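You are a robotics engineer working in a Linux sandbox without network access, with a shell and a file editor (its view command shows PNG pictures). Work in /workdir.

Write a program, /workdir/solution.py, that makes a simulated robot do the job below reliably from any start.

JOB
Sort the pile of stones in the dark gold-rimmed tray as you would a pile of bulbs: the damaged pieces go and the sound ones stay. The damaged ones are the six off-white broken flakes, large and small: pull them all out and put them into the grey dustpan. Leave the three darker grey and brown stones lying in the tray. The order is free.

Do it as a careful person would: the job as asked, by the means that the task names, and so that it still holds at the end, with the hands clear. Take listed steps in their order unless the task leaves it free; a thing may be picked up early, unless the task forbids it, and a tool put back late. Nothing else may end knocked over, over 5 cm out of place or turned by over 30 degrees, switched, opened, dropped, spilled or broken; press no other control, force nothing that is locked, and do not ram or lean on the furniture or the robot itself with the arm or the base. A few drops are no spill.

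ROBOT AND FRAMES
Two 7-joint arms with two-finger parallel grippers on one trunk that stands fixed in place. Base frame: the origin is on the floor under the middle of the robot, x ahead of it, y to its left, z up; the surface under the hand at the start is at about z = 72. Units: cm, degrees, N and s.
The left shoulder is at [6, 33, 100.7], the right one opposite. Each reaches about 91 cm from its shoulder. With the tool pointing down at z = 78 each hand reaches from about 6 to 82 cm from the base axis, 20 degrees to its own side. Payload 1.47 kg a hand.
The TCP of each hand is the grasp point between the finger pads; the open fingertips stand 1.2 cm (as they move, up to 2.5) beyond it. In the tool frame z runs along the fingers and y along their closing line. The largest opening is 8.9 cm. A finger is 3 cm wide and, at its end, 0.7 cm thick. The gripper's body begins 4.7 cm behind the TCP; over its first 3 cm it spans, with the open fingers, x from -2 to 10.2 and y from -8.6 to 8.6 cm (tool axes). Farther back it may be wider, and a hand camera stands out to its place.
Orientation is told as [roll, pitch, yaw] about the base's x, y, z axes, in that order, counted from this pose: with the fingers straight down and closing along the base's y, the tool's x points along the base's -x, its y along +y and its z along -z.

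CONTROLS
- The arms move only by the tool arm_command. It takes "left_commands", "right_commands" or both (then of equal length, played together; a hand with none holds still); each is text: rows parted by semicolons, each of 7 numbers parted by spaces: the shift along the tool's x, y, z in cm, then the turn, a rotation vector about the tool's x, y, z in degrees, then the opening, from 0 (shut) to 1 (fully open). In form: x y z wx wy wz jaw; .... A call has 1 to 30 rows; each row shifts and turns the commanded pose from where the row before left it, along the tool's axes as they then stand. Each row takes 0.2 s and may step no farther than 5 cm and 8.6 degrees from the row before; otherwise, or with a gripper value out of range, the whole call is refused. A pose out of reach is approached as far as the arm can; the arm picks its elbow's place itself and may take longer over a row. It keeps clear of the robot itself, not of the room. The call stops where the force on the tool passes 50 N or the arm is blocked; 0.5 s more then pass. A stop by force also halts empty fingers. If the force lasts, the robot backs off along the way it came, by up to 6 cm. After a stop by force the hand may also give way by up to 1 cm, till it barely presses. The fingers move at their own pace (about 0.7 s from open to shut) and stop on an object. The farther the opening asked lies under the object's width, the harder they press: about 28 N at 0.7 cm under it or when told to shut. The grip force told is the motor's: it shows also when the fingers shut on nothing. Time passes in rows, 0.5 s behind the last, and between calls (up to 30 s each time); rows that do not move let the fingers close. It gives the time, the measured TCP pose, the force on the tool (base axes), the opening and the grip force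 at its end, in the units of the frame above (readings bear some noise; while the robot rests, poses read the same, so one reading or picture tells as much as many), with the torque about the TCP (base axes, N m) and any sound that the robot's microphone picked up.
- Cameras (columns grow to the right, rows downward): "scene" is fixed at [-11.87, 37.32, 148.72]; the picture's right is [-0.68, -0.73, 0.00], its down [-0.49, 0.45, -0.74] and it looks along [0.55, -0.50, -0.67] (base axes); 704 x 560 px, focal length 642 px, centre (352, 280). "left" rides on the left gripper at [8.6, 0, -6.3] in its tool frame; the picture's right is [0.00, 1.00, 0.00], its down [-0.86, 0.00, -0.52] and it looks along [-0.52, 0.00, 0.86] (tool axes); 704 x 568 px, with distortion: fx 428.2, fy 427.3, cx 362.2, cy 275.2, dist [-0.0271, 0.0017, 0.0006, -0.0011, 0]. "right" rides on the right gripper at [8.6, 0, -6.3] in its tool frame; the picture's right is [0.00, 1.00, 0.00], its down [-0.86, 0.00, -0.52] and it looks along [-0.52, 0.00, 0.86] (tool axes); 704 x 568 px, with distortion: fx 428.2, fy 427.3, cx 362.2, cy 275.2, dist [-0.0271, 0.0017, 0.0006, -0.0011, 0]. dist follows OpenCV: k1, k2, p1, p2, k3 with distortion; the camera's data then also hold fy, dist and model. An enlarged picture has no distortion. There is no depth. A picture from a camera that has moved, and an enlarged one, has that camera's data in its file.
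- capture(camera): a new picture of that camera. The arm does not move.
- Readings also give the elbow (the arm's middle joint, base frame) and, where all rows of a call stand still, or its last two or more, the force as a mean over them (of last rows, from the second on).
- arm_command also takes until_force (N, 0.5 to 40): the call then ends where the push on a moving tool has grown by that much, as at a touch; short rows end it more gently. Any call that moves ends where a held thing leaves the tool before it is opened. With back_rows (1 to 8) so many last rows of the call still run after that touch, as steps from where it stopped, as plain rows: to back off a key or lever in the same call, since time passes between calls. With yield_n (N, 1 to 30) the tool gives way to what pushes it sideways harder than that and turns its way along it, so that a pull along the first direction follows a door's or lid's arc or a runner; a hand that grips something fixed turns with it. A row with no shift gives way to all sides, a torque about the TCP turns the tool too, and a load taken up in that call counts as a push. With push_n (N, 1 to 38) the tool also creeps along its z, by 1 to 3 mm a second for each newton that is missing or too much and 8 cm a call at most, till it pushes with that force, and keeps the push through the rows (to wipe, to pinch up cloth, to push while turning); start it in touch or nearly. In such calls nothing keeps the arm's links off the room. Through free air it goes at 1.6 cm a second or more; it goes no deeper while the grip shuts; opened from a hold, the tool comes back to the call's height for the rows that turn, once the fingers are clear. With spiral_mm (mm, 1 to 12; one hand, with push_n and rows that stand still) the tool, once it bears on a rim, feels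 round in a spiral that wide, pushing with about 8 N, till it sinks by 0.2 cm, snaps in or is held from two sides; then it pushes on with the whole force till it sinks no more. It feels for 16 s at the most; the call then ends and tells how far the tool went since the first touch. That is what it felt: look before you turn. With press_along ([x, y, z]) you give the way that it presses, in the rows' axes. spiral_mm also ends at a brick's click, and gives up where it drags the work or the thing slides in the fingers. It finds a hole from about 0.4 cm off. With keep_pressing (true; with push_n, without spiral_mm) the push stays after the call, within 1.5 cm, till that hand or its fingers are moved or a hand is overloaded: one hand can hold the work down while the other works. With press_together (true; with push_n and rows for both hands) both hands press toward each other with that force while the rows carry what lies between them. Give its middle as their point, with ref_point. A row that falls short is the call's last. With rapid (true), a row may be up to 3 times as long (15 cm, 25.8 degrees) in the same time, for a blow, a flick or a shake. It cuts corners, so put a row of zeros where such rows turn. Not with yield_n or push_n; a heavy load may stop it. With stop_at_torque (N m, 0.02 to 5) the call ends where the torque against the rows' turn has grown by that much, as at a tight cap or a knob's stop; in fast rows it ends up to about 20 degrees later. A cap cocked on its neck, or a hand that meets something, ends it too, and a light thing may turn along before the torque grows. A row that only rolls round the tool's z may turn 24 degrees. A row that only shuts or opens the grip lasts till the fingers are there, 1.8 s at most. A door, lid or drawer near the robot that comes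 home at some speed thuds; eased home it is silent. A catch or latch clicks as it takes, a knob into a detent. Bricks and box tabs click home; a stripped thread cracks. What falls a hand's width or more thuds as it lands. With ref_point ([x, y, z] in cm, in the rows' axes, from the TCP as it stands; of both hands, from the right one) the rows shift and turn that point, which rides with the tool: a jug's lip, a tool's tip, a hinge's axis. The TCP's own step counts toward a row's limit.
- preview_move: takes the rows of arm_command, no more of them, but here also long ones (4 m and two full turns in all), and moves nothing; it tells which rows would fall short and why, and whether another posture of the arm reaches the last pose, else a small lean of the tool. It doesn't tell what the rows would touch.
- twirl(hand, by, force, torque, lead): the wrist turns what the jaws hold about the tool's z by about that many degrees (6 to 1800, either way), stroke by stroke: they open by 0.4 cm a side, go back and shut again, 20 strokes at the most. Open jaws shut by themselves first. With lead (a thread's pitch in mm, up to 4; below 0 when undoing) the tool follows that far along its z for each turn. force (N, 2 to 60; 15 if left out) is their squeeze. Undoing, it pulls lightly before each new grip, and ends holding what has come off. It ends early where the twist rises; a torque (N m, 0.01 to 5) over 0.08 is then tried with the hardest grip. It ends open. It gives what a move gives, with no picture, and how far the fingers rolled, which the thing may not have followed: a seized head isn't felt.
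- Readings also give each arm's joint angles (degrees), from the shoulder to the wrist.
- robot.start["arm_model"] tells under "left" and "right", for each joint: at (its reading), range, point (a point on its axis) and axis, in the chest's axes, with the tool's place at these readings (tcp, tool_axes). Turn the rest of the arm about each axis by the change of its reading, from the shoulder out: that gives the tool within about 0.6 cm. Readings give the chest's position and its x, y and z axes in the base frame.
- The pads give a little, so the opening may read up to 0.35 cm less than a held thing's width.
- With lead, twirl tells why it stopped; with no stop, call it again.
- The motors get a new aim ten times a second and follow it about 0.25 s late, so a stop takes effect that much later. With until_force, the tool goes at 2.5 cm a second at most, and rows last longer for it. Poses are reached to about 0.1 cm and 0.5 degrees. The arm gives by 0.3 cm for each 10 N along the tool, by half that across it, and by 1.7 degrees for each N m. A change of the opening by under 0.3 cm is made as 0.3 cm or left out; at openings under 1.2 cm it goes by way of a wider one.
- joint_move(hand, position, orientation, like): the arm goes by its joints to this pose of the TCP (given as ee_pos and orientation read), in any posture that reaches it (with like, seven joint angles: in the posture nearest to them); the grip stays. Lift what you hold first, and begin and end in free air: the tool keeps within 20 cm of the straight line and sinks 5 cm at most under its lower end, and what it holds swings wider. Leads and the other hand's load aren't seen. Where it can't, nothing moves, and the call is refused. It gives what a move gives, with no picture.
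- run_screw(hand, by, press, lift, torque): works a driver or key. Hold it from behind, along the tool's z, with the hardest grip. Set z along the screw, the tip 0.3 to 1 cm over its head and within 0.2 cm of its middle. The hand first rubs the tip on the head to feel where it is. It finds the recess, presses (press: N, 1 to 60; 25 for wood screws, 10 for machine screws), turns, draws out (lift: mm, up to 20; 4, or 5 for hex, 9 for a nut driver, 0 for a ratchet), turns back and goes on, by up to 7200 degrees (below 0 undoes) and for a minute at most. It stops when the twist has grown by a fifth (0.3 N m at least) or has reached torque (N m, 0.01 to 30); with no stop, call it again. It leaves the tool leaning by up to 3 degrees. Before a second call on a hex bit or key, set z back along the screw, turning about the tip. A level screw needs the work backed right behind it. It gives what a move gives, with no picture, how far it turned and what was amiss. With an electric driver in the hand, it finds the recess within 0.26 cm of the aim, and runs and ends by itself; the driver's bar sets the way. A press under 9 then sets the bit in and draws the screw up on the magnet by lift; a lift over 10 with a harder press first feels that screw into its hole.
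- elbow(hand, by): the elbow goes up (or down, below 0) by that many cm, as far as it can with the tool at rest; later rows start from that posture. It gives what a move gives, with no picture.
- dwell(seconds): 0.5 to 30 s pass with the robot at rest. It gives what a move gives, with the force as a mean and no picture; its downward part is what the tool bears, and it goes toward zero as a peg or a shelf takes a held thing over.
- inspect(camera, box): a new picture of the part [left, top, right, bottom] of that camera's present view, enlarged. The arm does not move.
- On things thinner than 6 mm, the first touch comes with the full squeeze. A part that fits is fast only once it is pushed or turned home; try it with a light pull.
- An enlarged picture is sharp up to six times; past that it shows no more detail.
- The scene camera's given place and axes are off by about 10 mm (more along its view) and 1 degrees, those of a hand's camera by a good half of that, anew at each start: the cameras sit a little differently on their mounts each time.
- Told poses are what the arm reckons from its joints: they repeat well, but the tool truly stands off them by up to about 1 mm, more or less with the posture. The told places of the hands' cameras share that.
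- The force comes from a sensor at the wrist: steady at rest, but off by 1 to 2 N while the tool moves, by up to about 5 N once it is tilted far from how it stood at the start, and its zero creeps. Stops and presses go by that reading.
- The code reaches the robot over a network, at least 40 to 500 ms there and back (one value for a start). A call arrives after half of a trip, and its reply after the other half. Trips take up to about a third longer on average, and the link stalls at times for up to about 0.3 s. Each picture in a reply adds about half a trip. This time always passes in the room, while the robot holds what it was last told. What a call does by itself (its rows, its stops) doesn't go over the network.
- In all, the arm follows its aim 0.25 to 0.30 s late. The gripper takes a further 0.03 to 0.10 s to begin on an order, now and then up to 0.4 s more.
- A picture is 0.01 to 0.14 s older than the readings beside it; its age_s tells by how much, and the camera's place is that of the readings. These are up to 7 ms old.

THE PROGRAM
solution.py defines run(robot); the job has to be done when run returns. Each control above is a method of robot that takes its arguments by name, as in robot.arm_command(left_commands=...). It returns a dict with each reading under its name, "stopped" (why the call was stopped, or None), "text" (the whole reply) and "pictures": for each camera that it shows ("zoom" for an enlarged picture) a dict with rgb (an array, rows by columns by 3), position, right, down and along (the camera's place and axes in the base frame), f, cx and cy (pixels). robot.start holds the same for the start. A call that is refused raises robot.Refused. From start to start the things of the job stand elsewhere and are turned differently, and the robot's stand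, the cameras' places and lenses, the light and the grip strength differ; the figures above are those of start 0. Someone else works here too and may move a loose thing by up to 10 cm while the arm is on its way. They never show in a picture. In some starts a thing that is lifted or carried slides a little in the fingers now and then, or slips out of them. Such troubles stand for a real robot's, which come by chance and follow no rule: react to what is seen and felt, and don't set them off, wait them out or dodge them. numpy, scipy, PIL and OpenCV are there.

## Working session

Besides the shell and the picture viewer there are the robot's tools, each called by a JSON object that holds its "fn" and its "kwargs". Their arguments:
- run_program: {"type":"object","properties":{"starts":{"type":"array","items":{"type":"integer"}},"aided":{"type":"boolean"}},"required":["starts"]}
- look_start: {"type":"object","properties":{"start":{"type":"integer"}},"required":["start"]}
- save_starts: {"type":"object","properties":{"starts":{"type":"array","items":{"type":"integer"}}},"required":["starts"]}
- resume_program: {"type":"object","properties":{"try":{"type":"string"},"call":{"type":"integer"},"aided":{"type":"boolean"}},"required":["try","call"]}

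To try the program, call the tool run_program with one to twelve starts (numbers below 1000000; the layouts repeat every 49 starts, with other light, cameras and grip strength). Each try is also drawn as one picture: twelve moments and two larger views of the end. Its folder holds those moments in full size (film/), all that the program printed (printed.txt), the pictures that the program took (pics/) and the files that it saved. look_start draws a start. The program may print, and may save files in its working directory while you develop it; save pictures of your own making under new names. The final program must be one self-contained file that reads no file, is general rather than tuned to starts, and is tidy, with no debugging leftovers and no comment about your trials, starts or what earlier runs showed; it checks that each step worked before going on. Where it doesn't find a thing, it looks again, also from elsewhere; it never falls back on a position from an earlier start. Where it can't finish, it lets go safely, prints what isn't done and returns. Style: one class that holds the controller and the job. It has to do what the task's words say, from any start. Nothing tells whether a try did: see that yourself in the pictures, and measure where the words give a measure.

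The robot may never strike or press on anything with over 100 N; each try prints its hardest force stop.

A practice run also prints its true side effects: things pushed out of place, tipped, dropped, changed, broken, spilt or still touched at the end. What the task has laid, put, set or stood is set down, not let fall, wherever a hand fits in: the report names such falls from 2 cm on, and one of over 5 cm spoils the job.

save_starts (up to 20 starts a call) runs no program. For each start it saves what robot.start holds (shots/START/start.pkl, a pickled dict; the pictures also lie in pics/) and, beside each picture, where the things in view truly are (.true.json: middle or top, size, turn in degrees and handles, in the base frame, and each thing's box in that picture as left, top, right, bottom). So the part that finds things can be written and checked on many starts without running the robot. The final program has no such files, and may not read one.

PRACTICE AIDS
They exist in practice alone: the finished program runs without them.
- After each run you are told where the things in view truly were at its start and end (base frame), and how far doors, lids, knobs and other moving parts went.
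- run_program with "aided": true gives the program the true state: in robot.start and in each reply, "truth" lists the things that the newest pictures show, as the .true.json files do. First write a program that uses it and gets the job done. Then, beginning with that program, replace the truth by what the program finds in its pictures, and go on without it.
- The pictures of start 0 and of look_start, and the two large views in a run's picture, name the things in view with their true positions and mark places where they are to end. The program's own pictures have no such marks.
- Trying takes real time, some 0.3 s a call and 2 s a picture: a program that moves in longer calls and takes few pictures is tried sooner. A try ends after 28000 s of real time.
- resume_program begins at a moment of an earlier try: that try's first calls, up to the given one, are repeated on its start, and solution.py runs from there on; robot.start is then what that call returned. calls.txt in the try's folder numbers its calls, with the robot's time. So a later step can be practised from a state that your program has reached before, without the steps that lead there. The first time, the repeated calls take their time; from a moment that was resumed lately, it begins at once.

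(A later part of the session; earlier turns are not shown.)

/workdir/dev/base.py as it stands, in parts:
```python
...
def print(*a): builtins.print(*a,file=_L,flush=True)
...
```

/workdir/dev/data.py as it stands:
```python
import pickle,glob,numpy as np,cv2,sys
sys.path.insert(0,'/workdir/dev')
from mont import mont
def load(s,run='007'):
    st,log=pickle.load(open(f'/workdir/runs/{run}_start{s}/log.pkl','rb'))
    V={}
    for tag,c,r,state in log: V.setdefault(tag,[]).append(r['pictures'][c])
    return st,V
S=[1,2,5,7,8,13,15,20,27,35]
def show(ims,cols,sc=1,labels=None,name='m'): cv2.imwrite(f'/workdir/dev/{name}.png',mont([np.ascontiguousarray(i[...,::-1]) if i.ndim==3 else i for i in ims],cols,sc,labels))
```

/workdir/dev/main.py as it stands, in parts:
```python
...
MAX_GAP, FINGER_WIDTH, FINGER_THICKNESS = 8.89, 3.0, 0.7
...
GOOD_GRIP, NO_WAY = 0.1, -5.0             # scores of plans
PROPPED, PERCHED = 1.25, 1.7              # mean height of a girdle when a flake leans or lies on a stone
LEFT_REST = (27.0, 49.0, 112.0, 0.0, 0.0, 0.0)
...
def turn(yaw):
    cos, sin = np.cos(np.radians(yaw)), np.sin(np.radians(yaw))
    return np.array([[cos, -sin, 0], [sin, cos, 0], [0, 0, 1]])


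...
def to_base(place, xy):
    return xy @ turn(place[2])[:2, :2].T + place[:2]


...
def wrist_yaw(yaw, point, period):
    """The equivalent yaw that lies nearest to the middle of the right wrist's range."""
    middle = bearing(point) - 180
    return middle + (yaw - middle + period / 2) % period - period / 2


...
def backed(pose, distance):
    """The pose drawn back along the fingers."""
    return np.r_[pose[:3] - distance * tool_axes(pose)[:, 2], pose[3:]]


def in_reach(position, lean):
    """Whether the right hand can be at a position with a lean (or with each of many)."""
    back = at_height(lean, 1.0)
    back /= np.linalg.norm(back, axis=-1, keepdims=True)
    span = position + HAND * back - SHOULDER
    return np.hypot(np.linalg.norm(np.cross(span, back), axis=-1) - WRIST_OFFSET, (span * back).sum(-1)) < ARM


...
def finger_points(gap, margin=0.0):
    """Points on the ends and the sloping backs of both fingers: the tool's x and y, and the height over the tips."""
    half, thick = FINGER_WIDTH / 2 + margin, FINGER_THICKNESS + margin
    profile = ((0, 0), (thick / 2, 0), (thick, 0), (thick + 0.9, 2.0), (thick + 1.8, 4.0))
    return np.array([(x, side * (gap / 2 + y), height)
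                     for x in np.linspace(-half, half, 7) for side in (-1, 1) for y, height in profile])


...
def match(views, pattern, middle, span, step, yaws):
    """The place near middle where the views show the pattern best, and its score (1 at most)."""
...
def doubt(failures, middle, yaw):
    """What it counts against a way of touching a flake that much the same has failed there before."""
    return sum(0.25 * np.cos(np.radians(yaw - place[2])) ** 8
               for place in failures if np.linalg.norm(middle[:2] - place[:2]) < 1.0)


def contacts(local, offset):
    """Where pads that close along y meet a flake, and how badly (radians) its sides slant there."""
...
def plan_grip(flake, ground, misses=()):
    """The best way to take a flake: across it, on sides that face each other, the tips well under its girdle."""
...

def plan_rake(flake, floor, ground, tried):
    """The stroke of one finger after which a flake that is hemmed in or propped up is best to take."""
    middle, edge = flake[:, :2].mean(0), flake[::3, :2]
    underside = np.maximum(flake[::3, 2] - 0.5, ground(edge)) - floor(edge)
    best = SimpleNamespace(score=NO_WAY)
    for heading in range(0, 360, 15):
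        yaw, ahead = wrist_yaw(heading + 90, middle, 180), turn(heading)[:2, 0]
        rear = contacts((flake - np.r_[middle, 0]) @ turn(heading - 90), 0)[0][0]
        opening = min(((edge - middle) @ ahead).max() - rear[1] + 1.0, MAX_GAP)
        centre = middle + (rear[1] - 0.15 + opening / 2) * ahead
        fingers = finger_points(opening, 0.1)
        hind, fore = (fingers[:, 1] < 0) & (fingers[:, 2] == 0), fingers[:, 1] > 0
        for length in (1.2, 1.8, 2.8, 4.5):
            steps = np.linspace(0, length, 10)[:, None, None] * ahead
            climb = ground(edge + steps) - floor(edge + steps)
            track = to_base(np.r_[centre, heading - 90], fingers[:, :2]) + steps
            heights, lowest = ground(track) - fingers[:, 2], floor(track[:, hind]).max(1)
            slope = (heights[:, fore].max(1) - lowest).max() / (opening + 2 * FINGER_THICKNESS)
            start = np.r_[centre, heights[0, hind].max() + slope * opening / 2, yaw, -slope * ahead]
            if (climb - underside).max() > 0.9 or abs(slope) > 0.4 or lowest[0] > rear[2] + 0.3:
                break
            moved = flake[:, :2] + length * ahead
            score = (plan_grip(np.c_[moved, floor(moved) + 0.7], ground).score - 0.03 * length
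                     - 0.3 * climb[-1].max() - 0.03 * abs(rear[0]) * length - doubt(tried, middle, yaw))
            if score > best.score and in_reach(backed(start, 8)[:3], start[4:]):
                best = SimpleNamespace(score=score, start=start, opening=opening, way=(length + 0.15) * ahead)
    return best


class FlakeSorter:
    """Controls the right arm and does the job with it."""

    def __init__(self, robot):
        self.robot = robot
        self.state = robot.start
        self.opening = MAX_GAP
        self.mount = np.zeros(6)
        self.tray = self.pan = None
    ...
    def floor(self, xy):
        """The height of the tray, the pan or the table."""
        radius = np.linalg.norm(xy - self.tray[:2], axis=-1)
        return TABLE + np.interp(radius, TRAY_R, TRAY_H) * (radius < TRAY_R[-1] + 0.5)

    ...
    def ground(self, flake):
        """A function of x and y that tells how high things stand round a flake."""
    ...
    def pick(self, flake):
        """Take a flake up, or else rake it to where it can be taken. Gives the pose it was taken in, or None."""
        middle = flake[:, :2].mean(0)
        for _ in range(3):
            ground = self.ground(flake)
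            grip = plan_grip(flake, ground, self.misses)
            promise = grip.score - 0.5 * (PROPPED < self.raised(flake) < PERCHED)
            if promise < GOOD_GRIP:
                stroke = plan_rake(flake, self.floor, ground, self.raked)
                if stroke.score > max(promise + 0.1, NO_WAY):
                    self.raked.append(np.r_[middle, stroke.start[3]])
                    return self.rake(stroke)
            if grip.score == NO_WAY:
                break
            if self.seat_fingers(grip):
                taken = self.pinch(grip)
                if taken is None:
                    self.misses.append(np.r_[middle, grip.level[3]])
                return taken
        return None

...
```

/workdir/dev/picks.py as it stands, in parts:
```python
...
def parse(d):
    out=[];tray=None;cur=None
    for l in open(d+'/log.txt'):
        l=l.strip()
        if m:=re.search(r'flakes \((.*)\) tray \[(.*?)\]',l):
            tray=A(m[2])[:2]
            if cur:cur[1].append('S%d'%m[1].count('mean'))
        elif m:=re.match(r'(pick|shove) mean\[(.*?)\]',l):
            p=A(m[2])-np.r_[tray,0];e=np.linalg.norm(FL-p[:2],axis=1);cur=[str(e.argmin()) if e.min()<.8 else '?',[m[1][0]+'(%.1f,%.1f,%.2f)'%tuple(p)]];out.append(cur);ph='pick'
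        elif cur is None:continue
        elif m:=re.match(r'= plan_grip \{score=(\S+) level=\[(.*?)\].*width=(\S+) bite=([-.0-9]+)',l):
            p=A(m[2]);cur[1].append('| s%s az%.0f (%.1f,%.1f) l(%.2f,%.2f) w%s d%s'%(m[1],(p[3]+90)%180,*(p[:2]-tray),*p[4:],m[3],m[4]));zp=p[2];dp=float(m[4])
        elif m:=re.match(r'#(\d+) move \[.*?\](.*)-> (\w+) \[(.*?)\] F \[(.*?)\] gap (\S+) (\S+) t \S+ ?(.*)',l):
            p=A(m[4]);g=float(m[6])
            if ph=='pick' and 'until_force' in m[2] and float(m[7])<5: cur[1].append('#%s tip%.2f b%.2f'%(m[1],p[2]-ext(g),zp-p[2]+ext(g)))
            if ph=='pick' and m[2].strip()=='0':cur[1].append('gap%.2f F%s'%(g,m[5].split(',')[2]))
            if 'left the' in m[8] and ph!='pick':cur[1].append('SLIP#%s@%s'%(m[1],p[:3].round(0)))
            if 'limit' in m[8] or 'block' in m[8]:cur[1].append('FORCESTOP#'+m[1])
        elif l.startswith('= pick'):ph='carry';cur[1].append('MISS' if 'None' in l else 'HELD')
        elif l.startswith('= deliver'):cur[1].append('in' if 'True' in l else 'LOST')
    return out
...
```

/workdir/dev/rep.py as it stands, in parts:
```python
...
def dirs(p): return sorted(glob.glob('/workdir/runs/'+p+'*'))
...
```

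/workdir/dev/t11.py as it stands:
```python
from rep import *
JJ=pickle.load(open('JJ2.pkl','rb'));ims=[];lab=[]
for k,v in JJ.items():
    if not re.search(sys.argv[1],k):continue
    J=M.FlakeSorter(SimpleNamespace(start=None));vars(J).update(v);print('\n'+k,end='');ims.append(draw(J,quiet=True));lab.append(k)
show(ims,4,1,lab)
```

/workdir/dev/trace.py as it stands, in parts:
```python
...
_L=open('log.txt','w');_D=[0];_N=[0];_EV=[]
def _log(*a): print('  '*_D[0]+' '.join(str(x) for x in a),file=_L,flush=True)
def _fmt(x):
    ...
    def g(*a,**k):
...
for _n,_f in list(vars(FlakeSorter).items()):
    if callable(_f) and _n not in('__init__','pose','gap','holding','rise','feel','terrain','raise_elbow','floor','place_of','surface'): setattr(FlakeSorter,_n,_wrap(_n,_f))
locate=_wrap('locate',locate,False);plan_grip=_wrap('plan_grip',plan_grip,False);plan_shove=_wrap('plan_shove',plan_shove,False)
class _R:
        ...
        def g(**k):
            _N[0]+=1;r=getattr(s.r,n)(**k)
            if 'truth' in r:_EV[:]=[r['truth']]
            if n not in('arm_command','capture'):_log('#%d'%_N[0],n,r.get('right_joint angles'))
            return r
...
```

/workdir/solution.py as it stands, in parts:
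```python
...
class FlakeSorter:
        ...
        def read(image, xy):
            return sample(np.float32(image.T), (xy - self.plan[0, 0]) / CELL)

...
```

View /workdir/dev/m.png

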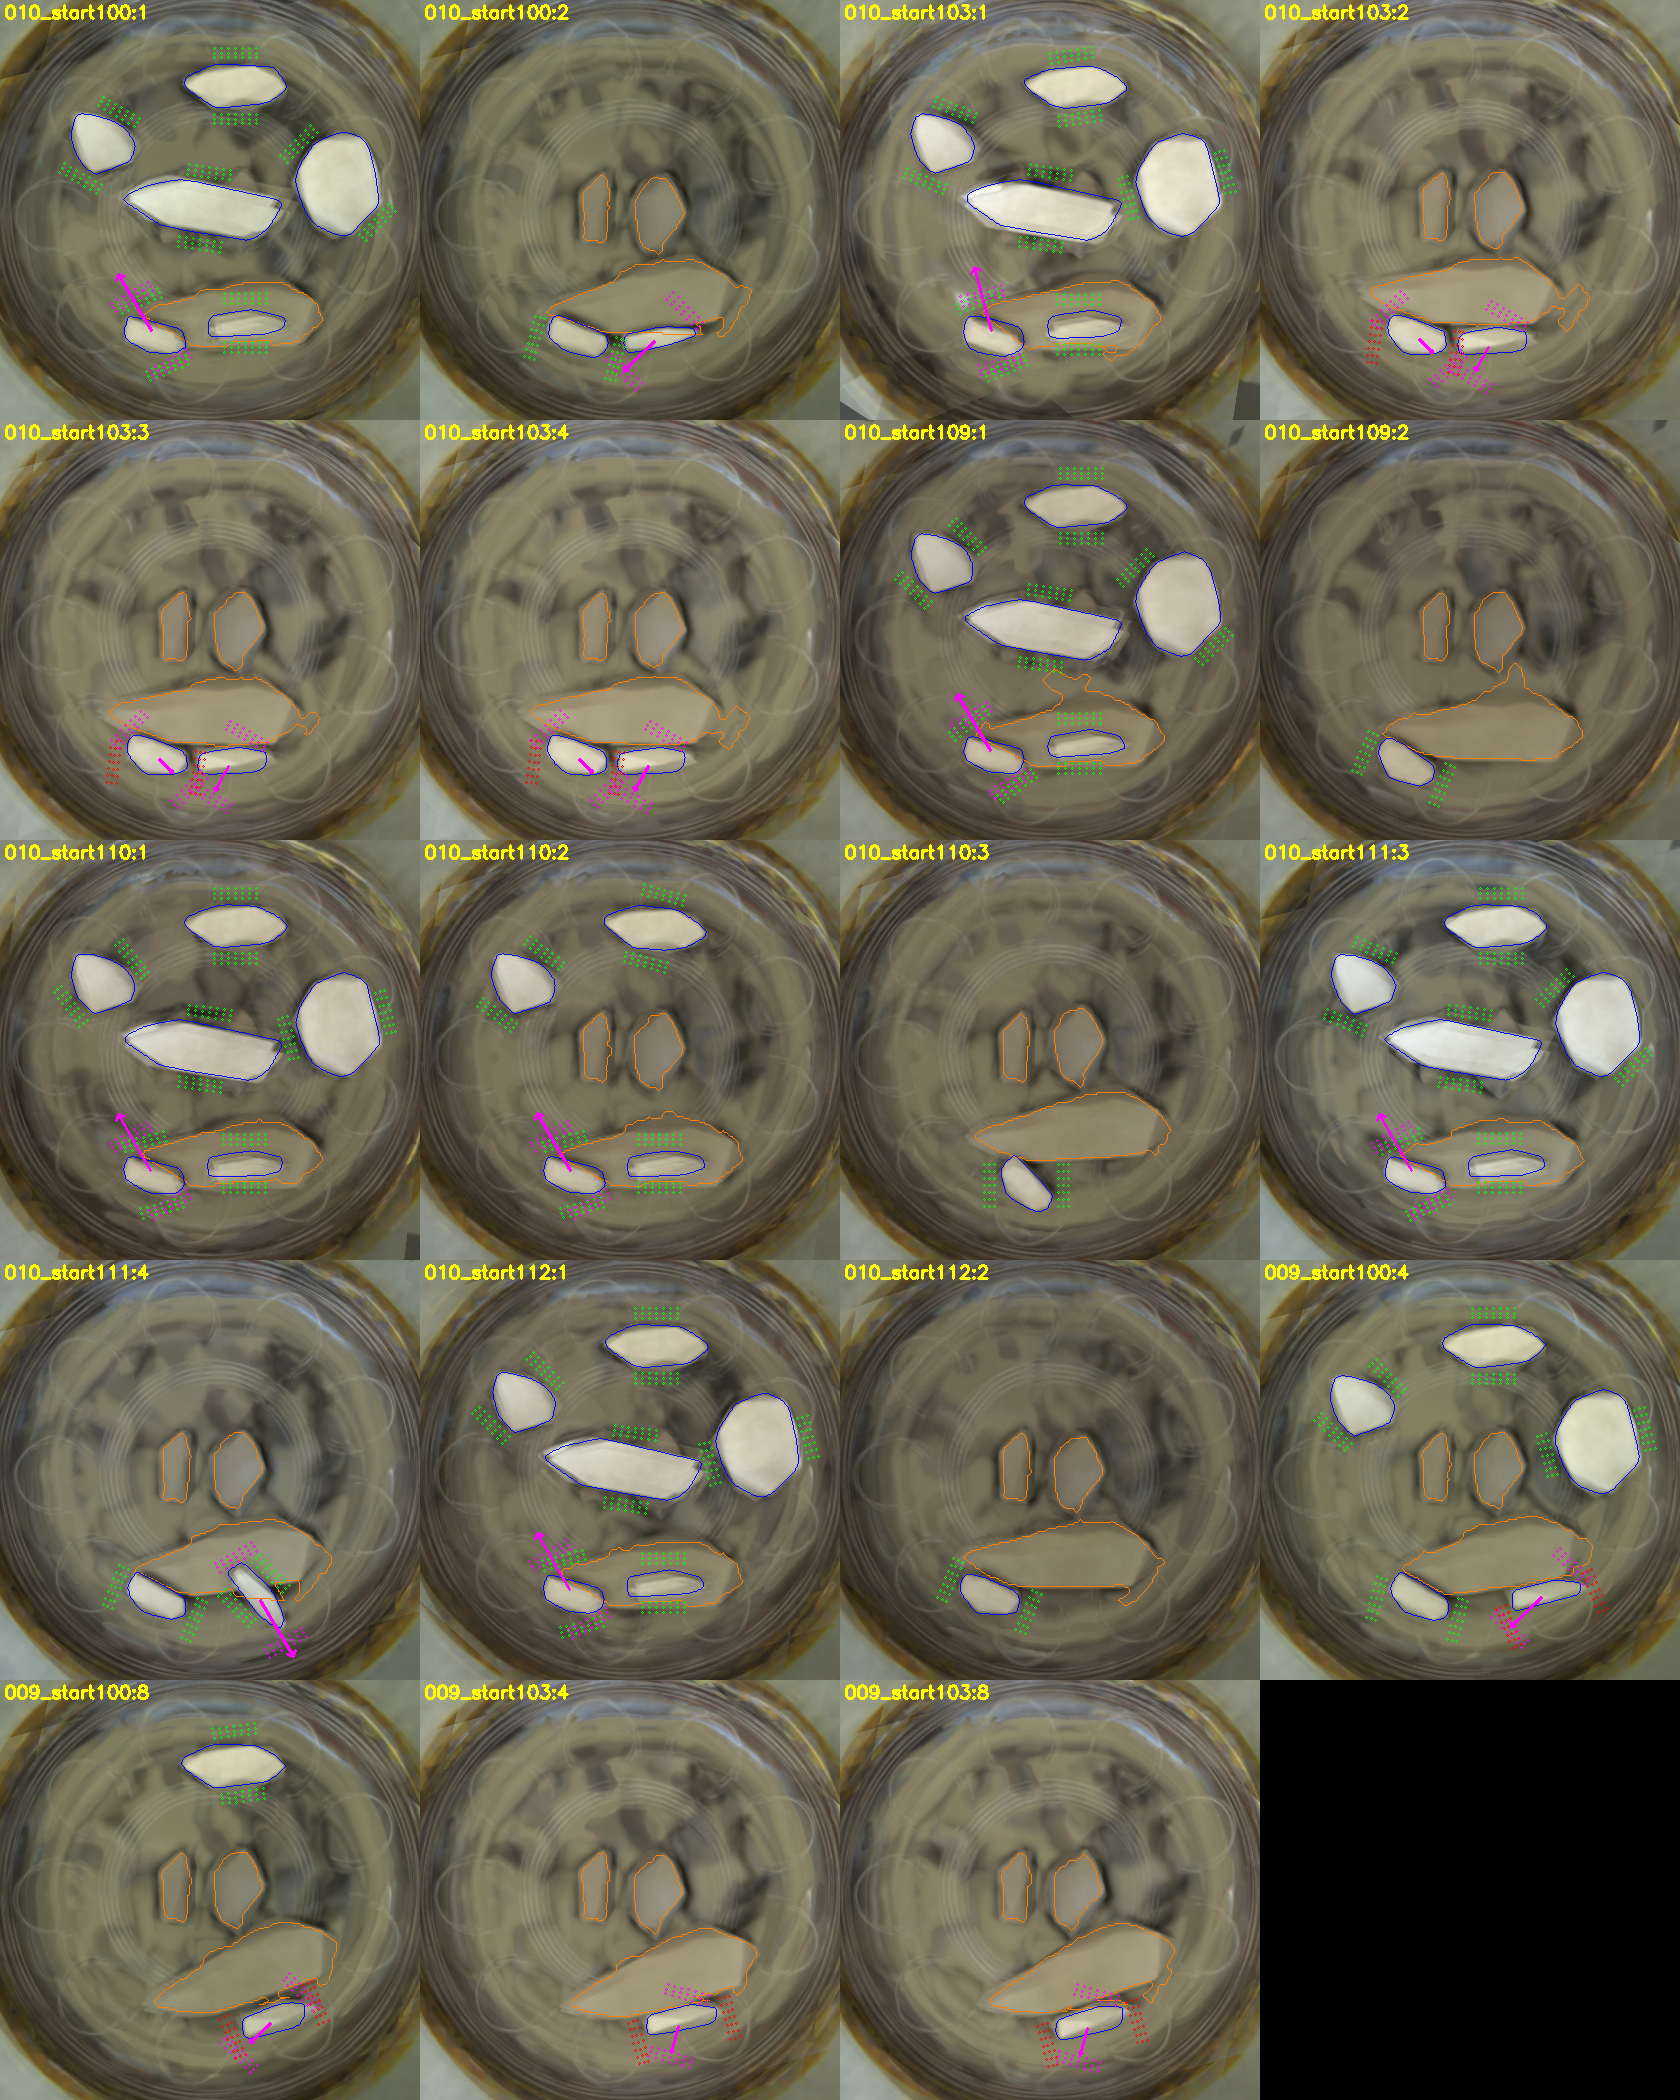

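```bash
cd /workdir && python - <<'E'
s=open('dev/main.py').read()
def rep(a,b,new):
    global s
    i=s.index(a);j=s.index(b,i);s=s[:i]+new+s[j:]
rep("def plan_rake","class FlakeSorter",'''def plan_rake(flake, floor, ground, tried):
    """The stroke of one finger after which a flake that is hemmed in or propped up is best to take."""
    middle, edge = flake[:, :2].mean(0), flake[::3, :2]
    best = SimpleNamespace(score=NO_WAY)
    for heading in range(0, 360, 15):
        yaw, ahead = wrist_yaw(heading + 90, middle, 180), turn(heading)[:2, 0]
        rear = contacts((flake - np.r_[middle, 0]) @ turn(heading - 90), 0)[0][0]
        opening = min(((edge - middle) @ ahead).max() - rear[1] + 0.8, MAX_GAP)
        centre = middle + (rear[1] - 0.15 + opening / 2) * ahead
        fingers = finger_points(opening)
        hind, fore = (fingers[:, 1] < 0) & (fingers[:, 2] == 0), fingers[:, 1] > 0
        for length in (1.0, 1.6, 2.5, 4.5):
            steps = np.linspace(0, length, 10)[:, None, None] * ahead
            track = to_base(np.r_[centre, heading - 90], fingers[:, :2]) + steps
            heights, lowest = ground(track) - fingers[:, 2], floor(track[:, hind]).max(1)
            slope = (heights[:, fore].max(1) - lowest).max() / (opening + 2 * FINGER_THICKNESS)
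            stones = np.c_[heights[:, hind].max(1) - lowest, ground(edge + steps) - floor(edge + steps)]
            climb = (stones - np.minimum.accumulate(stones)).max()
            if climb > 0.6 or abs(slope) > 0.36 or lowest[0] > rear[2] + 0.3:
                break
            start = np.r_[centre, heights[0, hind].max() + slope * opening / 2, yaw, -slope * ahead]
            moved = flake[:, :2] + length * ahead
            score = (plan_grip(np.c_[moved, floor(moved) + 0.7], ground).score - 0.3 * stones[-1, 1:].max()
                     - length * (0.02 + 0.05 * abs(rear[0]) + 0.1 * stones[:, 0].mean()) - doubt(tried, middle, yaw))
            if score > best.score and in_reach(backed(start, 8)[:3], start[4:]):
                best = SimpleNamespace(score=score, start=start, opening=opening, way=(length + 0.15) * ahead)
    return best


''')
open('dev/main.py','w').write(s)
E
cd dev; python t11.py '.' | grep -v "^  1"
```

```text
010_start100:1 2:0.44 3:0.48 4:0.43 5:0.56
  0 [ 8.97 -4.01] r1.42 az 22 [-0.03 -0.03] w 3.60 bite 0.87 score 0.22 RAKE [ 1.11 -0.3 ] [-0.22  0.06] -0.26 t1.3
010_start100:2
  ? [9.11 1.96] r1.10 RAKE [ 2.29 -1.33] [-0.3   0.17] -0.36 t1.4
  0 [ 9.07 -3.79] r1.15 az 75 [0.  0.1] w 4.39 bite 0.56 score 0.13
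010_start103:1 2:0.53 3:0.50 4:0.43 5:0.54
  0 [ 9.01 -4.11] r1.27 az 23 [-0.03 -0.03] w 3.63 bite 0.72 score 0.33 RAKE [ 1.69 -0.45] [-0.35  0.09] -0.30 t1.4
010_start103:2
  ? [9.37 1.54] r0.47 RAKE [1.75 0.  ] [-0.24 -0.  ] 0.10 t1.1
  0 [ 8.98 -3.88] r0.86 az 82 [-0.07  0.1 ] w 4.28 bite 0.46 score 0.04 RAKE [-0.3  -1.11] [0.02 0.07] -0.03 t1.5
010_start103:3
  ? [9.36 1.52] r0.54 RAKE [1.75 0.  ] [-0.24 -0.  ] 0.08 t1.1
  0 [ 8.99 -3.86] r0.85 az 82 [-0.07  0.13] w 4.45 bite 0.31 score -0.12 RAKE [0.58 1.  ] [-0.02 -0.04] -0.05 t1.5
010_start103:4
  ? [9.36 1.48] r0.47 RAKE [1.75 0.  ] [-0.24 -0.  ] 0.08 t1.1
  0 [ 8.99 -3.86] r0.83 az 82 [-0.07  0.1 ] w 4.36 bite 0.43 score -0.02 RAKE [0.58 1.  ] [-0.02 -0.04] -0.04 t1.5
010_start109:1 2:0.54 3:0.42 4:0.49 5:0.54
  0 [ 8.95 -4.07] r1.42 az 38 [-0.07 -0.03] w 4.04 bite 1.05 score 0.21 RAKE [ 1.11 -0.3 ] [-0.22  0.06] -0.33 t1.6
010_start109:2
  ? [ 9.51 -4.67] r0.86 az 68 [-0.13  0.1 ] w 4.36 bite 0.62 score 0.11
010_start110:1 2:0.53 3:0.50 4:0.54 5:0.56
  0 [ 8.97 -4.06] r1.36 az 15 [-0.03  0.  ] w 3.31 bite 0.78 score 0.26 RAKE [ 1.11 -0.3 ] [-0.23  0.06] -0.23 t1.4
010_start110:2 4:0.40 5:0.56
  0 [ 8.97 -4.05] r1.36 az 15 [0. 0.] w 3.31 bite 0.74 score 0.26 RAKE [ 1.11 -0.3 ] [-0.23  0.06] -0.26 t1.3
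010_start110:3
  ? [ 9.66 -1.8 ] r0.85 az 90 [0.   0.07] w 3.67 bite 0.60 score 0.30
010_start111:3 2:0.52 3:0.46 4:0.48 5:0.55
  0 [ 8.98 -3.97] r1.43 az 22 [-0.03  0.  ] w 3.51 bite 0.89 score 0.24 RAKE [ 1.11 -0.3 ] [-0.22  0.06] -0.25 t1.4
010_start111:4
  ? [8.89 3.37] r1.48 az 135 [ 0.07 -0.07] w 1.87 bite 0.22 score 0.12 RAKE [ 2.29 -1.33] [-0.26  0.15] -1.15 t1.6
  0 [ 9.1  -3.88] r1.08 az 68 [0.   0.07] w 4.50 bite 0.57 score 0.19
010_start112:1 2:0.53 3:0.46 4:0.37 5:0.55
  0 [ 8.89 -4.11] r1.34 az 15 [0. 0.] w 3.35 bite 0.63 score 0.25 RAKE [ 1.11 -0.3 ] [-0.22  0.06] -0.26 t1.3
010_start112:2
  0 [ 8.96 -4.39] r0.81 az 67 [-0.07  0.07] w 4.46 bite 0.57 score 0.20
009_start100:4 3:0.50 4:0.47 5:0.56
  ? [8.82 5.3 ] r0.68 az 112 [-0.17 -0.17] w 5.06 bite 0.36 score -0.71 RAKE [ 1.69 -0.45] [-0.33  0.09] -0.16 t1.5
  0 [ 9.12 -3.68] r1.05 az 75 [-0.03  0.1 ] w 4.39 bite 0.59 score 0.19
009_start100:8 4:0.43
  ? [9.26 4.5 ] r0.63 az 112 [-0.03 -0.17] w 4.82 bite 0.26 score -0.42 RAKE [ 0.3  -1.11] [-0.02  0.06] -0.20 t1.4
009_start103:4
  ? [9.21 3.58] r0.60 az 105 [-0.13 -0.07] w 5.16 bite 0.46 score -0.40 RAKE [1.69 0.45] [-0.29 -0.08] -0.07 t1.7
009_start103:8
  ? [9.42 2.76] r0.59 az 105 [-0.13 -0.1 ] w 5.01 bite 0.35 score -0.50 RAKE [1.69 0.45] [-0.27 -0.07] -0.07 t1.6
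```

```bash
cd /workdir && sed -i 's/promise = grip.score - 0.5 \* (PROPPED/promise = grip.score - (PROPPED/; s/PROPPED, PERCHED = 1.25, 1.7 /PROPPED, PERCHED = 1.2, 1.7  /' dev/main.py && sed -i "s/plan_shove=_wrap('plan_shove',plan_shove,False)/plan_rake=_wrap('plan_rake',_quiet(plan_rake),False)/; s/'terrain',/'ground','raised',/" dev/trace.py && python - <<'E'
s=open('dev/trace.py').read()
s=s.replace("def _log(*a): print(","_Q=[0]\ndef _quiet(f):\n    def g(*a,**k):\n        _Q[0]+=1\n        try: return f(*a,**k)\n        finally: _Q[0]-=1\n    return g\ndef _log(*a):\n    if not _Q[0]: print(")
open('dev/trace.py','w').write(s)
s=open('dev/picks.py').read()
s=s.replace("        elif l.startswith('= pick')","        elif m:=re.match(r'rake \\{score=(\\S+) start=\\[(.*?)\\].*way=\\[(.*?)\\]',l):cur[1].append('RAKE s%s way[%s]'%(m[1],m[3]));ph='rake'\n        elif l.startswith('= pick')")
open('dev/picks.py','w').write(s)
E
cat dev/main.py dev/trace.py > solution.py; python -c "import solution"
```

```text
(no output)
```

{"fn": "run_program", "kwargs": {"starts": [100,103,109,113], "aided": true}}

```text
start 100: the program ran to its end; ended at 364 s after 161 calls; force stops 0; side effects: none; picture: runs/015_start100/film.png
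truly, at the start (base frame, cm): plaster chip middle [54.1, 4.1, 74.3], turned -99.0 degrees; dustpan middle [49.5, -33.1, 75.2], turned -116.0 degrees; plaster chip middle [53.1, 10.9, 75.2], turned -90.0 degrees; plaster chip middle [45.0, 7.4, 75.5], turned -93.0 degrees; plaster chip middle [43.1, 17.2, 74.2], turned 0.0 degrees; plaster chip middle [36.1, 9.8, 73.7], turned -90.0 degrees; plaster chip middle [40.4, 0.0, 74.0], turned -30.0 degrees; stone middle [45.2, 9.9, 74.1], turned 0.0 degrees; plain tray middle [45.0, 8.0, 74.1], turned -90.0 degrees; stone middle [44.8, 5.5, 73.9], turned 0.0 degrees; brick chip middle [52.4, 8.9, 74.0], turned -90.0 degrees; denim rag middle [86.6, 16.1, 107.4], its own corners [[69.4, 20.3, 107.5], [83.3, 0.6, 106.8], [102.4, 13.6, 107.4], [92.2, 34.0, 107.5]], 100% lying open; work stool middle [88.2, 22.2, 89.7], turned -62.0 degrees
truly, at the end (base frame, cm): plaster chip middle [45.1, -39.0, 73.0], turned -113.0 degrees; dustpan middle [49.5, -33.1, 75.2], turned -116.0 degrees; plaster chip middle [53.5, -43.1, 72.9], turned -66.0 degrees; plaster chip middle [56.4, -37.6, 73.0], turned -72.0 degrees; plaster chip middle [45.0, -31.2, 73.3], turned 108.0 degrees; plaster chip middle [40.8, -35.9, 73.0], turned -73.0 degrees; plaster chip middle [50.3, -36.9, 73.2], turned -54.0 degrees; lid of the wax tin middle [52.0, -60.0, 74.1], turned -90.0 degrees; tin of wax middle [52.0, -60.0, 73.2], turned -90.0 degrees; felt buffing block middle [50.0, -68.5, 73.7], turned -10.0 degrees; blue ring punch middle [81.0, -44.0, 77.6], turned -90.0 degrees; knotted plastic bag middle [33.4, 59.5, 74.0]; punch block middle [81.0, -50.0, 74.1], turned -90.0 degrees; plain tray middle [61.7, 63.0, 91.8], turned 72.0 degrees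; plain tray middle [61.6, 63.1, 90.7], turned 144.0 degrees; plain tray middle [61.6, 62.9, 89.6], turned 72.0 degrees

start 103: the program ran to its end; ended at 509 s after 248 calls; force stops 0; side effects: none; picture: runs/015_start103/film.png
truly, at the start (base frame, cm): plaster chip middle [59.1, 9.1, 74.3], turned -99.0 degrees; dustpan middle [54.6, -25.3, 75.2], turned -43.0 degrees; plaster chip middle [58.1, 15.9, 75.2], turned -90.0 degrees; plaster chip middle [50.0, 12.4, 75.5], turned -93.0 degrees; plaster chip middle [48.1, 22.2, 74.2], turned 0.0 degrees; plaster chip middle [41.1, 14.8, 73.7], turned -90.0 degrees; plaster chip middle [45.4, 5.0, 74.0], turned -30.0 degrees; stone middle [50.2, 14.9, 74.1], turned 0.0 degrees; plain tray middle [50.0, 13.0, 74.1], turned -90.0 degrees; stone middle [49.8, 10.5, 73.9], turned 0.0 degrees; brick chip middle [57.4, 13.9, 74.0], turned -90.0 degrees
truly, at the end (base frame, cm): plaster chip middle [55.0, -26.5, 72.9], turned -48.0 degrees; dustpan middle [54.6, -25.3, 75.2], turned -43.0 degrees; plaster chip middle [60.3, 17.0, 73.9], turned -68.0 degrees; plaster chip middle [59.6, -21.1, 73.0], turned 100.0 degrees; plaster chip middle [50.9, -29.0, 73.3], turned -60.0 degrees; plaster chip middle [64.2, -23.9, 73.0], turned 88.0 degrees; plaster chip middle [54.4, -36.1, 73.2], turned -43.0 degrees; stone middle [49.8, 10.5, 73.9], turned 0.0 degrees; stone middle [50.1, 14.9, 74.1], turned -1.0 degrees; plain tray middle [50.0, 13.0, 74.1], turned -90.0 degrees; brick chip middle [55.9, 14.3, 73.9], turned -79.0 degrees; knotted plastic bag middle [38.4, 64.5, 74.0]

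start 109: the program ran to its end; ended at 296 s after 137 calls; force stops 0; side effects: none; picture: runs/015_start109/film.png
truly, at the start (base frame, cm): plaster chip middle [59.1, 14.1, 74.3], turned -99.0 degrees; dustpan middle [59.2, -29.0, 75.2], turned 177.0 degrees; plaster chip middle [58.1, 20.9, 75.2], turned -90.0 degrees; plaster chip middle [50.0, 17.4, 75.5], turned -93.0 degrees; plaster chip middle [48.1, 27.2, 74.2], turned 0.0 degrees; plaster chip middle [41.1, 19.8, 73.7], turned -90.0 degrees; plaster chip middle [45.4, 10.1, 74.0], turned -30.0 degrees; stone middle [50.2, 20.0, 74.1], turned 0.0 degrees; plain tray middle [50.0, 18.0, 74.1], turned -90.0 degrees; brick chip middle [57.4, 18.9, 74.0], turned -90.0 degrees; stone middle [49.8, 15.5, 73.9], turned 0.0 degrees; knotted plastic bag middle [38.4, 69.5, 74.0]; plain tray middle [67.1, 73.7, 95.2], turned 36.0 degrees; plain tray middle [66.9, 73.6, 94.1], turned -90.0 degrees; plain tray middle [66.7, 73.3, 93.0], turned 36.0 degrees; plain tray middle [66.7, 73.1, 91.8], turned 72.0 degrees
truly, at the end (base frame, cm): plaster chip middle [51.5, -36.1, 73.0], turned 44.0 degrees; dustpan middle [59.2, -29.0, 75.2], turned 177.0 degrees; plaster chip middle [52.2, -22.7, 72.9], turned 79.0 degrees; plaster chip middle [57.9, -35.9, 73.0], turned -144.0 degrees; plaster chip middle [57.6, -21.5, 73.4], turned 132.0 degrees; plaster chip middle [59.1, -27.5, 72.9], turned -166.0 degrees; plaster chip middle [55.6, -31.4, 73.2], turned 5.0 degrees; lid of the wax tin middle [57.0, -50.0, 74.1], turned -90.0 degrees; tin of wax middle [57.0, -50.0, 73.2], turned -90.0 degrees; felt buffing block middle [55.0, -58.5, 73.7], turned -10.0 degrees; blue ring punch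 middle [86.0, -34.0, 77.6], turned -90.0 degrees; yellow dot punch middle [86.3, -38.3, 77.6], turned -90.0 degrees; punch block middle [86.0, -40.0, 74.1], turned -90.0 degrees; knotted plastic bag middle [38.4, 69.5, 74.0]

start 113: the program ran to its end; ended at 328 s after 152 calls; force stops 0; side effects: none; picture: runs/015_start113/film.png
truly, at the start (base frame, cm): plaster chip middle [54.1, 14.1, 74.3], turned -99.0 degrees; dustpan middle [40.5, -17.7, 75.2], turned -19.0 degrees; plaster chip middle [53.1, 20.9, 75.2], turned -90.0 degrees; plaster chip middle [45.0, 17.4, 75.5], turned -93.0 degrees; plaster chip middle [43.1, 27.2, 74.2], turned 0.0 degrees; plaster chip middle [36.1, 19.8, 73.7], turned -90.0 degrees; plaster chip middle [40.4, 10.1, 74.0], turned -30.0 degrees; stone middle [45.2, 20.0, 74.1], turned 0.0 degrees; plain tray middle [45.0, 18.0, 74.1], turned -90.0 degrees; brick chip middle [52.4, 18.9, 74.0], turned -90.0 degrees; stone middle [44.8, 15.5, 73.9], turned 0.0 degrees; knotted plastic bag middle [33.4, 69.5, 74.0]
truly, at the end (base frame, cm): plaster chip middle [44.9, -20.5, 73.0], turned -51.0 degrees; dustpan middle [40.5, -17.7, 75.2], turned -19.0 degrees; plaster chip middle [41.6, -16.5, 72.8], turned 154.0 degrees; plaster chip middle [43.5, -11.2, 73.0], turned 128.0 degrees; plaster chip middle [40.0, -22.2, 73.3], turned -47.0 degrees; plaster chip middle [49.5, -11.8, 73.0], turned 105.0 degrees; plaster chip middle [46.2, -27.3, 73.2], turned 152.0 degrees; lid of the wax tin middle [52.0, -50.0, 74.1], turned -90.0 degrees; tin of wax middle [52.0, -50.0, 73.2], turned -90.0 degrees; stone middle [44.8, 15.5, 73.9], turned 0.0 degrees; plain tray middle [45.0, 18.0, 74.1], turned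 -90.0 degrees; knotted plastic bag middle [33.4, 69.5, 74.0]; stone middle [45.3, 20.0, 74.1], turned 1.0 degrees; brick chip middle [52.9, 19.5, 74.1], turned -87.0 degrees
```

```bash
cd /workdir && python dev/picks.py 015 '01?!'; cat > dev/tr.py <<'E'
import sys,pickle,glob
from rep import *
for d in dirs(sys.argv[1]):
    last={};print(d[-12:])
    for f in sorted(glob.glob(d+'/v*.pkl')):
        v=pickle.load(open(f,'rb'))
        if v['tray'] is None or not v['truth']:continue
        tr=[t for t in v['truth'] if t['name']=='plain tray' and t['centre'][2]<80]
        if not tr:continue
        c=np.array(tr[0]['centre'])[:2];out=[]
        for t in v['truth']:
            if t['name'] in('plaster chip','brick chip','stone'):
                k=t['name'][0]+'%.1f'%max(t['size']);p=np.array(t['centre'])-np.r_[c,0];q=np.r_[p,t['yaw']/20,t.get('tilt',0)/20]
                if np.hypot(*p[:2])<17 and k in last and np.abs(last[k]-q).max()>.15:out.append('%s (%.1f,%.1f,%.1f) y%d t%d'%(k,*p,t['yaw'],t.get('tilt',0)));last[k]=q
                last.setdefault(k,q)
        if out:print('  ',f[-7:-4],'; '.join(out))
E
cd dev; python tr.py 015
```

```text
100 1 p(8.1,2.4,75.09) | s0.49 az0 (8.1,2.0) l(0.10,0.00) w1.91 d1.03 #88 tip74.51 b0.58 gap1.41 F 5.4 HELD in
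100 0 p(9.0,-4.0,74.57) | s0.23 az15 (8.9,-4.0) l(-0.03,-0.03) w3.25 d0.75 RAKE s-0.26 way[ 1.11 -0.3 ] MISS S1
100 ? p(10.1,-4.0,74.14) | s0.09 az75 (10.5,-4.1) l(-0.13,0.10) w4.41 d0.54 #126 tip73.62 b0.61 gap4.42 F 2.6 MISS S1
100 ? p(10.6,-2.3,74.06) | s-0.10 az82 (11.0,-2.3) l(-0.17,0.10) w4.35 d0.42 #150 tip73.53 b0.61 gap4.32 F 0.1 HELD in
103 1 p(8.2,2.4,75.04) | s0.35 az0 (8.2,2.0) l(0.00,-0.07) w1.98 d0.62 #86 tip74.77 b0.10 | s-0.02 az98 (8.2,2.4) l(-0.03,-0.03) w5.35 d0.77 #92 tip74.95 b0.18 gap0.00 F 0.0 MISS S2
103 0 p(9.2,-3.7,74.15) | s0.18 az68 (9.6,-3.7) l(-0.07,0.10) w4.35 d0.59 #115 tip73.65 b0.54 gap4.40 F 0.0 HELD in
103 ? p(9.1,2.8,73.66) RAKE s-0.34 way[ 2.29 -1.33] MISS S1
103 ? p(10.0,2.0,73.75) | s-0.46 az90 (10.8,2.1) l(-0.13,-0.10) w4.88 d0.28 RAKE s-0.31 way[ 1.52 -0.88] MISS S1
103 ? p(10.7,1.6,73.78) | s-0.40 az90 (10.7,1.5) l(-0.13,-0.10) w4.64 d0.27 RAKE s0.13 way[0.   1.75] MISS S1
103 ? p(10.0,2.6,73.77) | s-0.31 az90 (10.8,2.5) l(-0.13,-0.13) w4.16 d0.31 #192 tip73.76 b0.31 gap0.00 F 8.3 MISS S1
103 ? p(9.6,2.6,73.72) RAKE s-0.53 way[1.69 0.45] MISS S1
103 ? p(10.4,3.3,73.71) RAKE s-0.49 way[0.3  1.11] MISS S1
109 1 p(8.1,2.5,75.04) | s0.26 az0 (8.1,1.7) l(0.00,-0.20) w1.91 d0.55 #86 tip74.84 b0.17 | s-0.15 az0 (8.1,1.3) l(0.00,-0.20) w1.88 d0.21 #92 tip74.73 b0.29 gap1.31 F 5.9 HELD in
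109 0 p(9.0,-4.0,74.58) | s0.20 az38 (8.9,-4.1) l(-0.03,-0.03) w4.11 d0.85 RAKE s-0.35 way[ 1.11 -0.3 ] MISS S1
109 ? p(10.4,-3.9,74.67) | s0.01 az68 (11.1,-4.2) l(-0.17,0.07) w4.39 d0.62 #127 tip74.21 b0.61 gap4.41 F 0.0 HELD in
113 1 p(8.1,2.6,75.05) | s0.47 az0 (8.0,2.2) l(0.00,-0.07) w1.91 d0.81 #86 tip74.77 b0.27 gap1.47 F 3.6 HELD in
113 0 p(9.0,-4.0,74.57) | s0.24 az15 (8.9,-4.0) l(-0.03,0.00) w3.28 d0.90 RAKE s-0.26 way[ 1.11 -0.3 ] MISS S1
113 ? p(10.3,-3.9,74.60) | s0.26 az45 (9.7,-3.4) l(0.00,0.00) w4.20 d0.61 RAKE s-0.54 way[0.81 0.81] MISS S1
113 ? p(11.2,-3.1,74.60) | s0.02 az52 (10.3,-2.3) l(0.00,0.00) w4.39 d0.44 #142 tip74.14 b0.50 gap4.32 F 0.0 HELD in
015_start100
   003 p7.5 (-8.9,1.8,73.7) y-90 t0
   010 p7.5 (-1.9,9.2,74.2) y0 t2; p7.5 (-8.9,1.8,73.7) y-90 t0
   012 p7.5 (-1.9,9.2,74.2) y0 t2; p7.5 (-8.9,1.8,73.7) y-90 t0
   014 p7.5 (-1.9,9.2,74.2) y0 t2; p7.5 (-8.9,1.8,73.7) y-90 t0
   016 p7.5 (-1.9,9.2,74.2) y0 t2; p7.5 (-8.9,1.8,73.7) y-90 t0
   018 p7.5 (-1.9,9.2,74.2) y0 t2; p7.5 (-8.9,1.8,73.7) y-90 t0
   020 p7.5 (-1.9,9.2,74.2) y0 t2; p7.5 (-8.9,1.8,73.7) y-90 t0
   024 p7.5 (-1.9,9.2,74.2) y0 t2; p7.5 (-8.9,1.8,73.7) y-90 t0
   039 p7.5 (-1.9,9.2,74.2) y0 t2; p7.5 (-8.9,1.8,73.7) y-90 t0; s6.5 (0.4,2.0,74.1) y1 t0
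   101 p4.5 (9.2,-3.8,74.2) y-104 t23; b15.0 (6.9,0.8,74.0) y-87 t4
   110 p4.5 (10.2,-3.9,73.9) y-98 t11
   134 p4.5 (10.6,-2.3,73.9) y-106 t10
015_start103
   003 p7.5 (-8.9,1.8,73.7) y-90 t0
   005 p7.5 (-1.9,9.2,74.2) y0 t2; p7.5 (-8.9,1.8,73.7) y-90 t0
   009 p7.5 (-1.9,9.2,74.2) y0 t2; p7.5 (-8.9,1.8,73.7) y-90 t0
   011 p7.5 (-1.9,9.2,74.2) y0 t2; p7.5 (-8.9,1.8,73.7) y-90 t0
   013 p7.5 (-1.9,9.2,74.2) y0 t2; p7.5 (-8.9,1.8,73.7) y-90 t0
   015 p7.5 (-1.9,9.2,74.2) y0 t2; p7.5 (-8.9,1.8,73.7) y-90 t0
   017 p7.5 (-1.9,9.2,74.2) y0 t2; p7.5 (-8.9,1.8,73.7) y-90 t0
   019 p7.5 (-1.9,9.2,74.2) y0 t2; p7.5 (-8.9,1.8,73.7) y-90 t0
   023 p7.5 (-1.9,9.2,74.2) y0 t2; p7.5 (-8.9,1.8,73.7) y-90 t0
   032 p7.5 (-1.9,9.2,74.2) y0 t2; p7.5 (-8.9,1.8,73.7) y-90 t0; s6.5 (0.4,2.0,74.1) y0 t0
   033 p7.5 (-1.9,9.2,74.2) y0 t2; p7.5 (-8.9,1.8,73.7) y-90 t0
   040 p7.5 (-1.9,9.2,74.2) y0 t2; p7.5 (-8.9,1.8,73.7) y-90 t0
   098 p4.5 (9.4,-3.6,73.9) y-117 t8; p6.0 (9.0,3.4,73.7) y-86 t2; b15.0 (6.0,1.3,73.9) y-79 t0
   136 p6.0 (9.9,2.7,73.8) y-86 t7; s6.5 (0.2,2.0,74.1) y0 t0
   157 p6.0 (10.5,2.2,73.8) y-86 t9; b15.0 (6.0,1.1,73.9) y-80 t0
   176 p6.0 (9.7,3.4,73.7) y-76 t10
   198 p6.0 (9.3,3.2,73.7) y-68 t6
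   217 p6.0 (10.2,3.5,73.8) y-68 t10
   238 p6.0 (10.3,4.0,73.9) y-68 t10; b15.0 (5.9,1.3,73.9) y-79 t0
015_start109
   003 p7.5 (-8.9,1.8,73.7) y-90 t0
   009 p7.5 (-1.9,9.2,74.2) y0 t2; p7.5 (-8.9,1.8,73.7) y-90 t0
   011 p7.5 (-1.9,9.2,74.2) y0 t2; p7.5 (-8.9,1.8,73.7) y-90 t0
   013 p7.5 (-1.9,9.2,74.2) y0 t2; p7.5 (-8.9,1.8,73.7) y-90 t0
   015 p7.5 (-1.9,9.2,74.2) y0 t2; p7.5 (-8.9,1.8,73.7) y-90 t0
   017 p7.5 (-1.9,9.2,74.2) y0 t2; p7.5 (-8.9,1.8,73.7) y-90 t0
   019 p7.5 (-1.9,9.2,74.2) y0 t2; p7.5 (-8.9,1.8,73.7) y-90 t0
   023 p7.5 (-1.9,9.2,74.2) y0 t2; p7.5 (-8.9,1.8,73.7) y-90 t0
   040 p7.5 (-1.9,9.2,74.2) y0 t2; p7.5 (-8.9,1.8,73.7) y-90 t0; s6.5 (0.5,2.0,74.1) y1 t0
   098 p4.5 (9.9,-3.9,74.3) y-114 t23
   106 b15.0 (7.8,1.0,74.1) y-87 t8
   113 p4.5 (10.6,-3.8,74.4) y-112 t21
015_start113
   003 p7.5 (-8.9,1.8,73.7) y-90 t0
   006 p7.5 (-1.9,9.2,74.2) y0 t2; p7.5 (-8.9,1.8,73.7) y-90 t0
   010 p7.5 (-1.9,9.2,74.2) y0 t2; p7.5 (-8.9,1.8,73.7) y-90 t0
   012 p7.5 (-1.9,9.2,74.2) y0 t2; p7.5 (-8.9,1.8,73.7) y-90 t0
   014 p7.5 (-1.9,9.2,74.2) y0 t2; p7.5 (-8.9,1.8,73.7) y-90 t0
   016 p7.5 (-1.9,9.2,74.2) y0 t2; p7.5 (-8.9,1.8,73.7) y-90 t0
   018 p7.5 (-1.9,9.2,74.2) y0 t2; p7.5 (-8.9,1.8,73.7) y-90 t0
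   020 p7.5 (-1.9,9.2,74.2) y0 t2; p7.5 (-8.9,1.8,73.7) y-90 t0
   024 p7.5 (-1.9,9.2,74.2) y0 t2; p7.5 (-8.9,1.8,73.7) y-90 t0
   033 p7.5 (-1.9,9.2,74.2) y0 t2; p7.5 (-8.9,1.8,73.7) y-90 t0
   034 p7.5 (-1.9,9.2,74.2) y0 t2; p7.5 (-8.9,1.8,73.7) y-90 t0
   041 p7.5 (-1.9,9.2,74.2) y0 t2; p7.5 (-8.9,1.8,73.7) y-90 t0
   093 p4.5 (9.9,-4.0,74.4) y-111 t23; b15.0 (7.9,0.9,74.1) y-88 t8
   106 p4.5 (10.5,-3.9,74.4) y-100 t15
   125 p4.5 (11.4,-3.1,74.3) y-120 t15; b15.0 (8.2,1.6,74.1) y-84 t10
   148 b15.0 (7.9,1.5,74.1) y-87 t9
```

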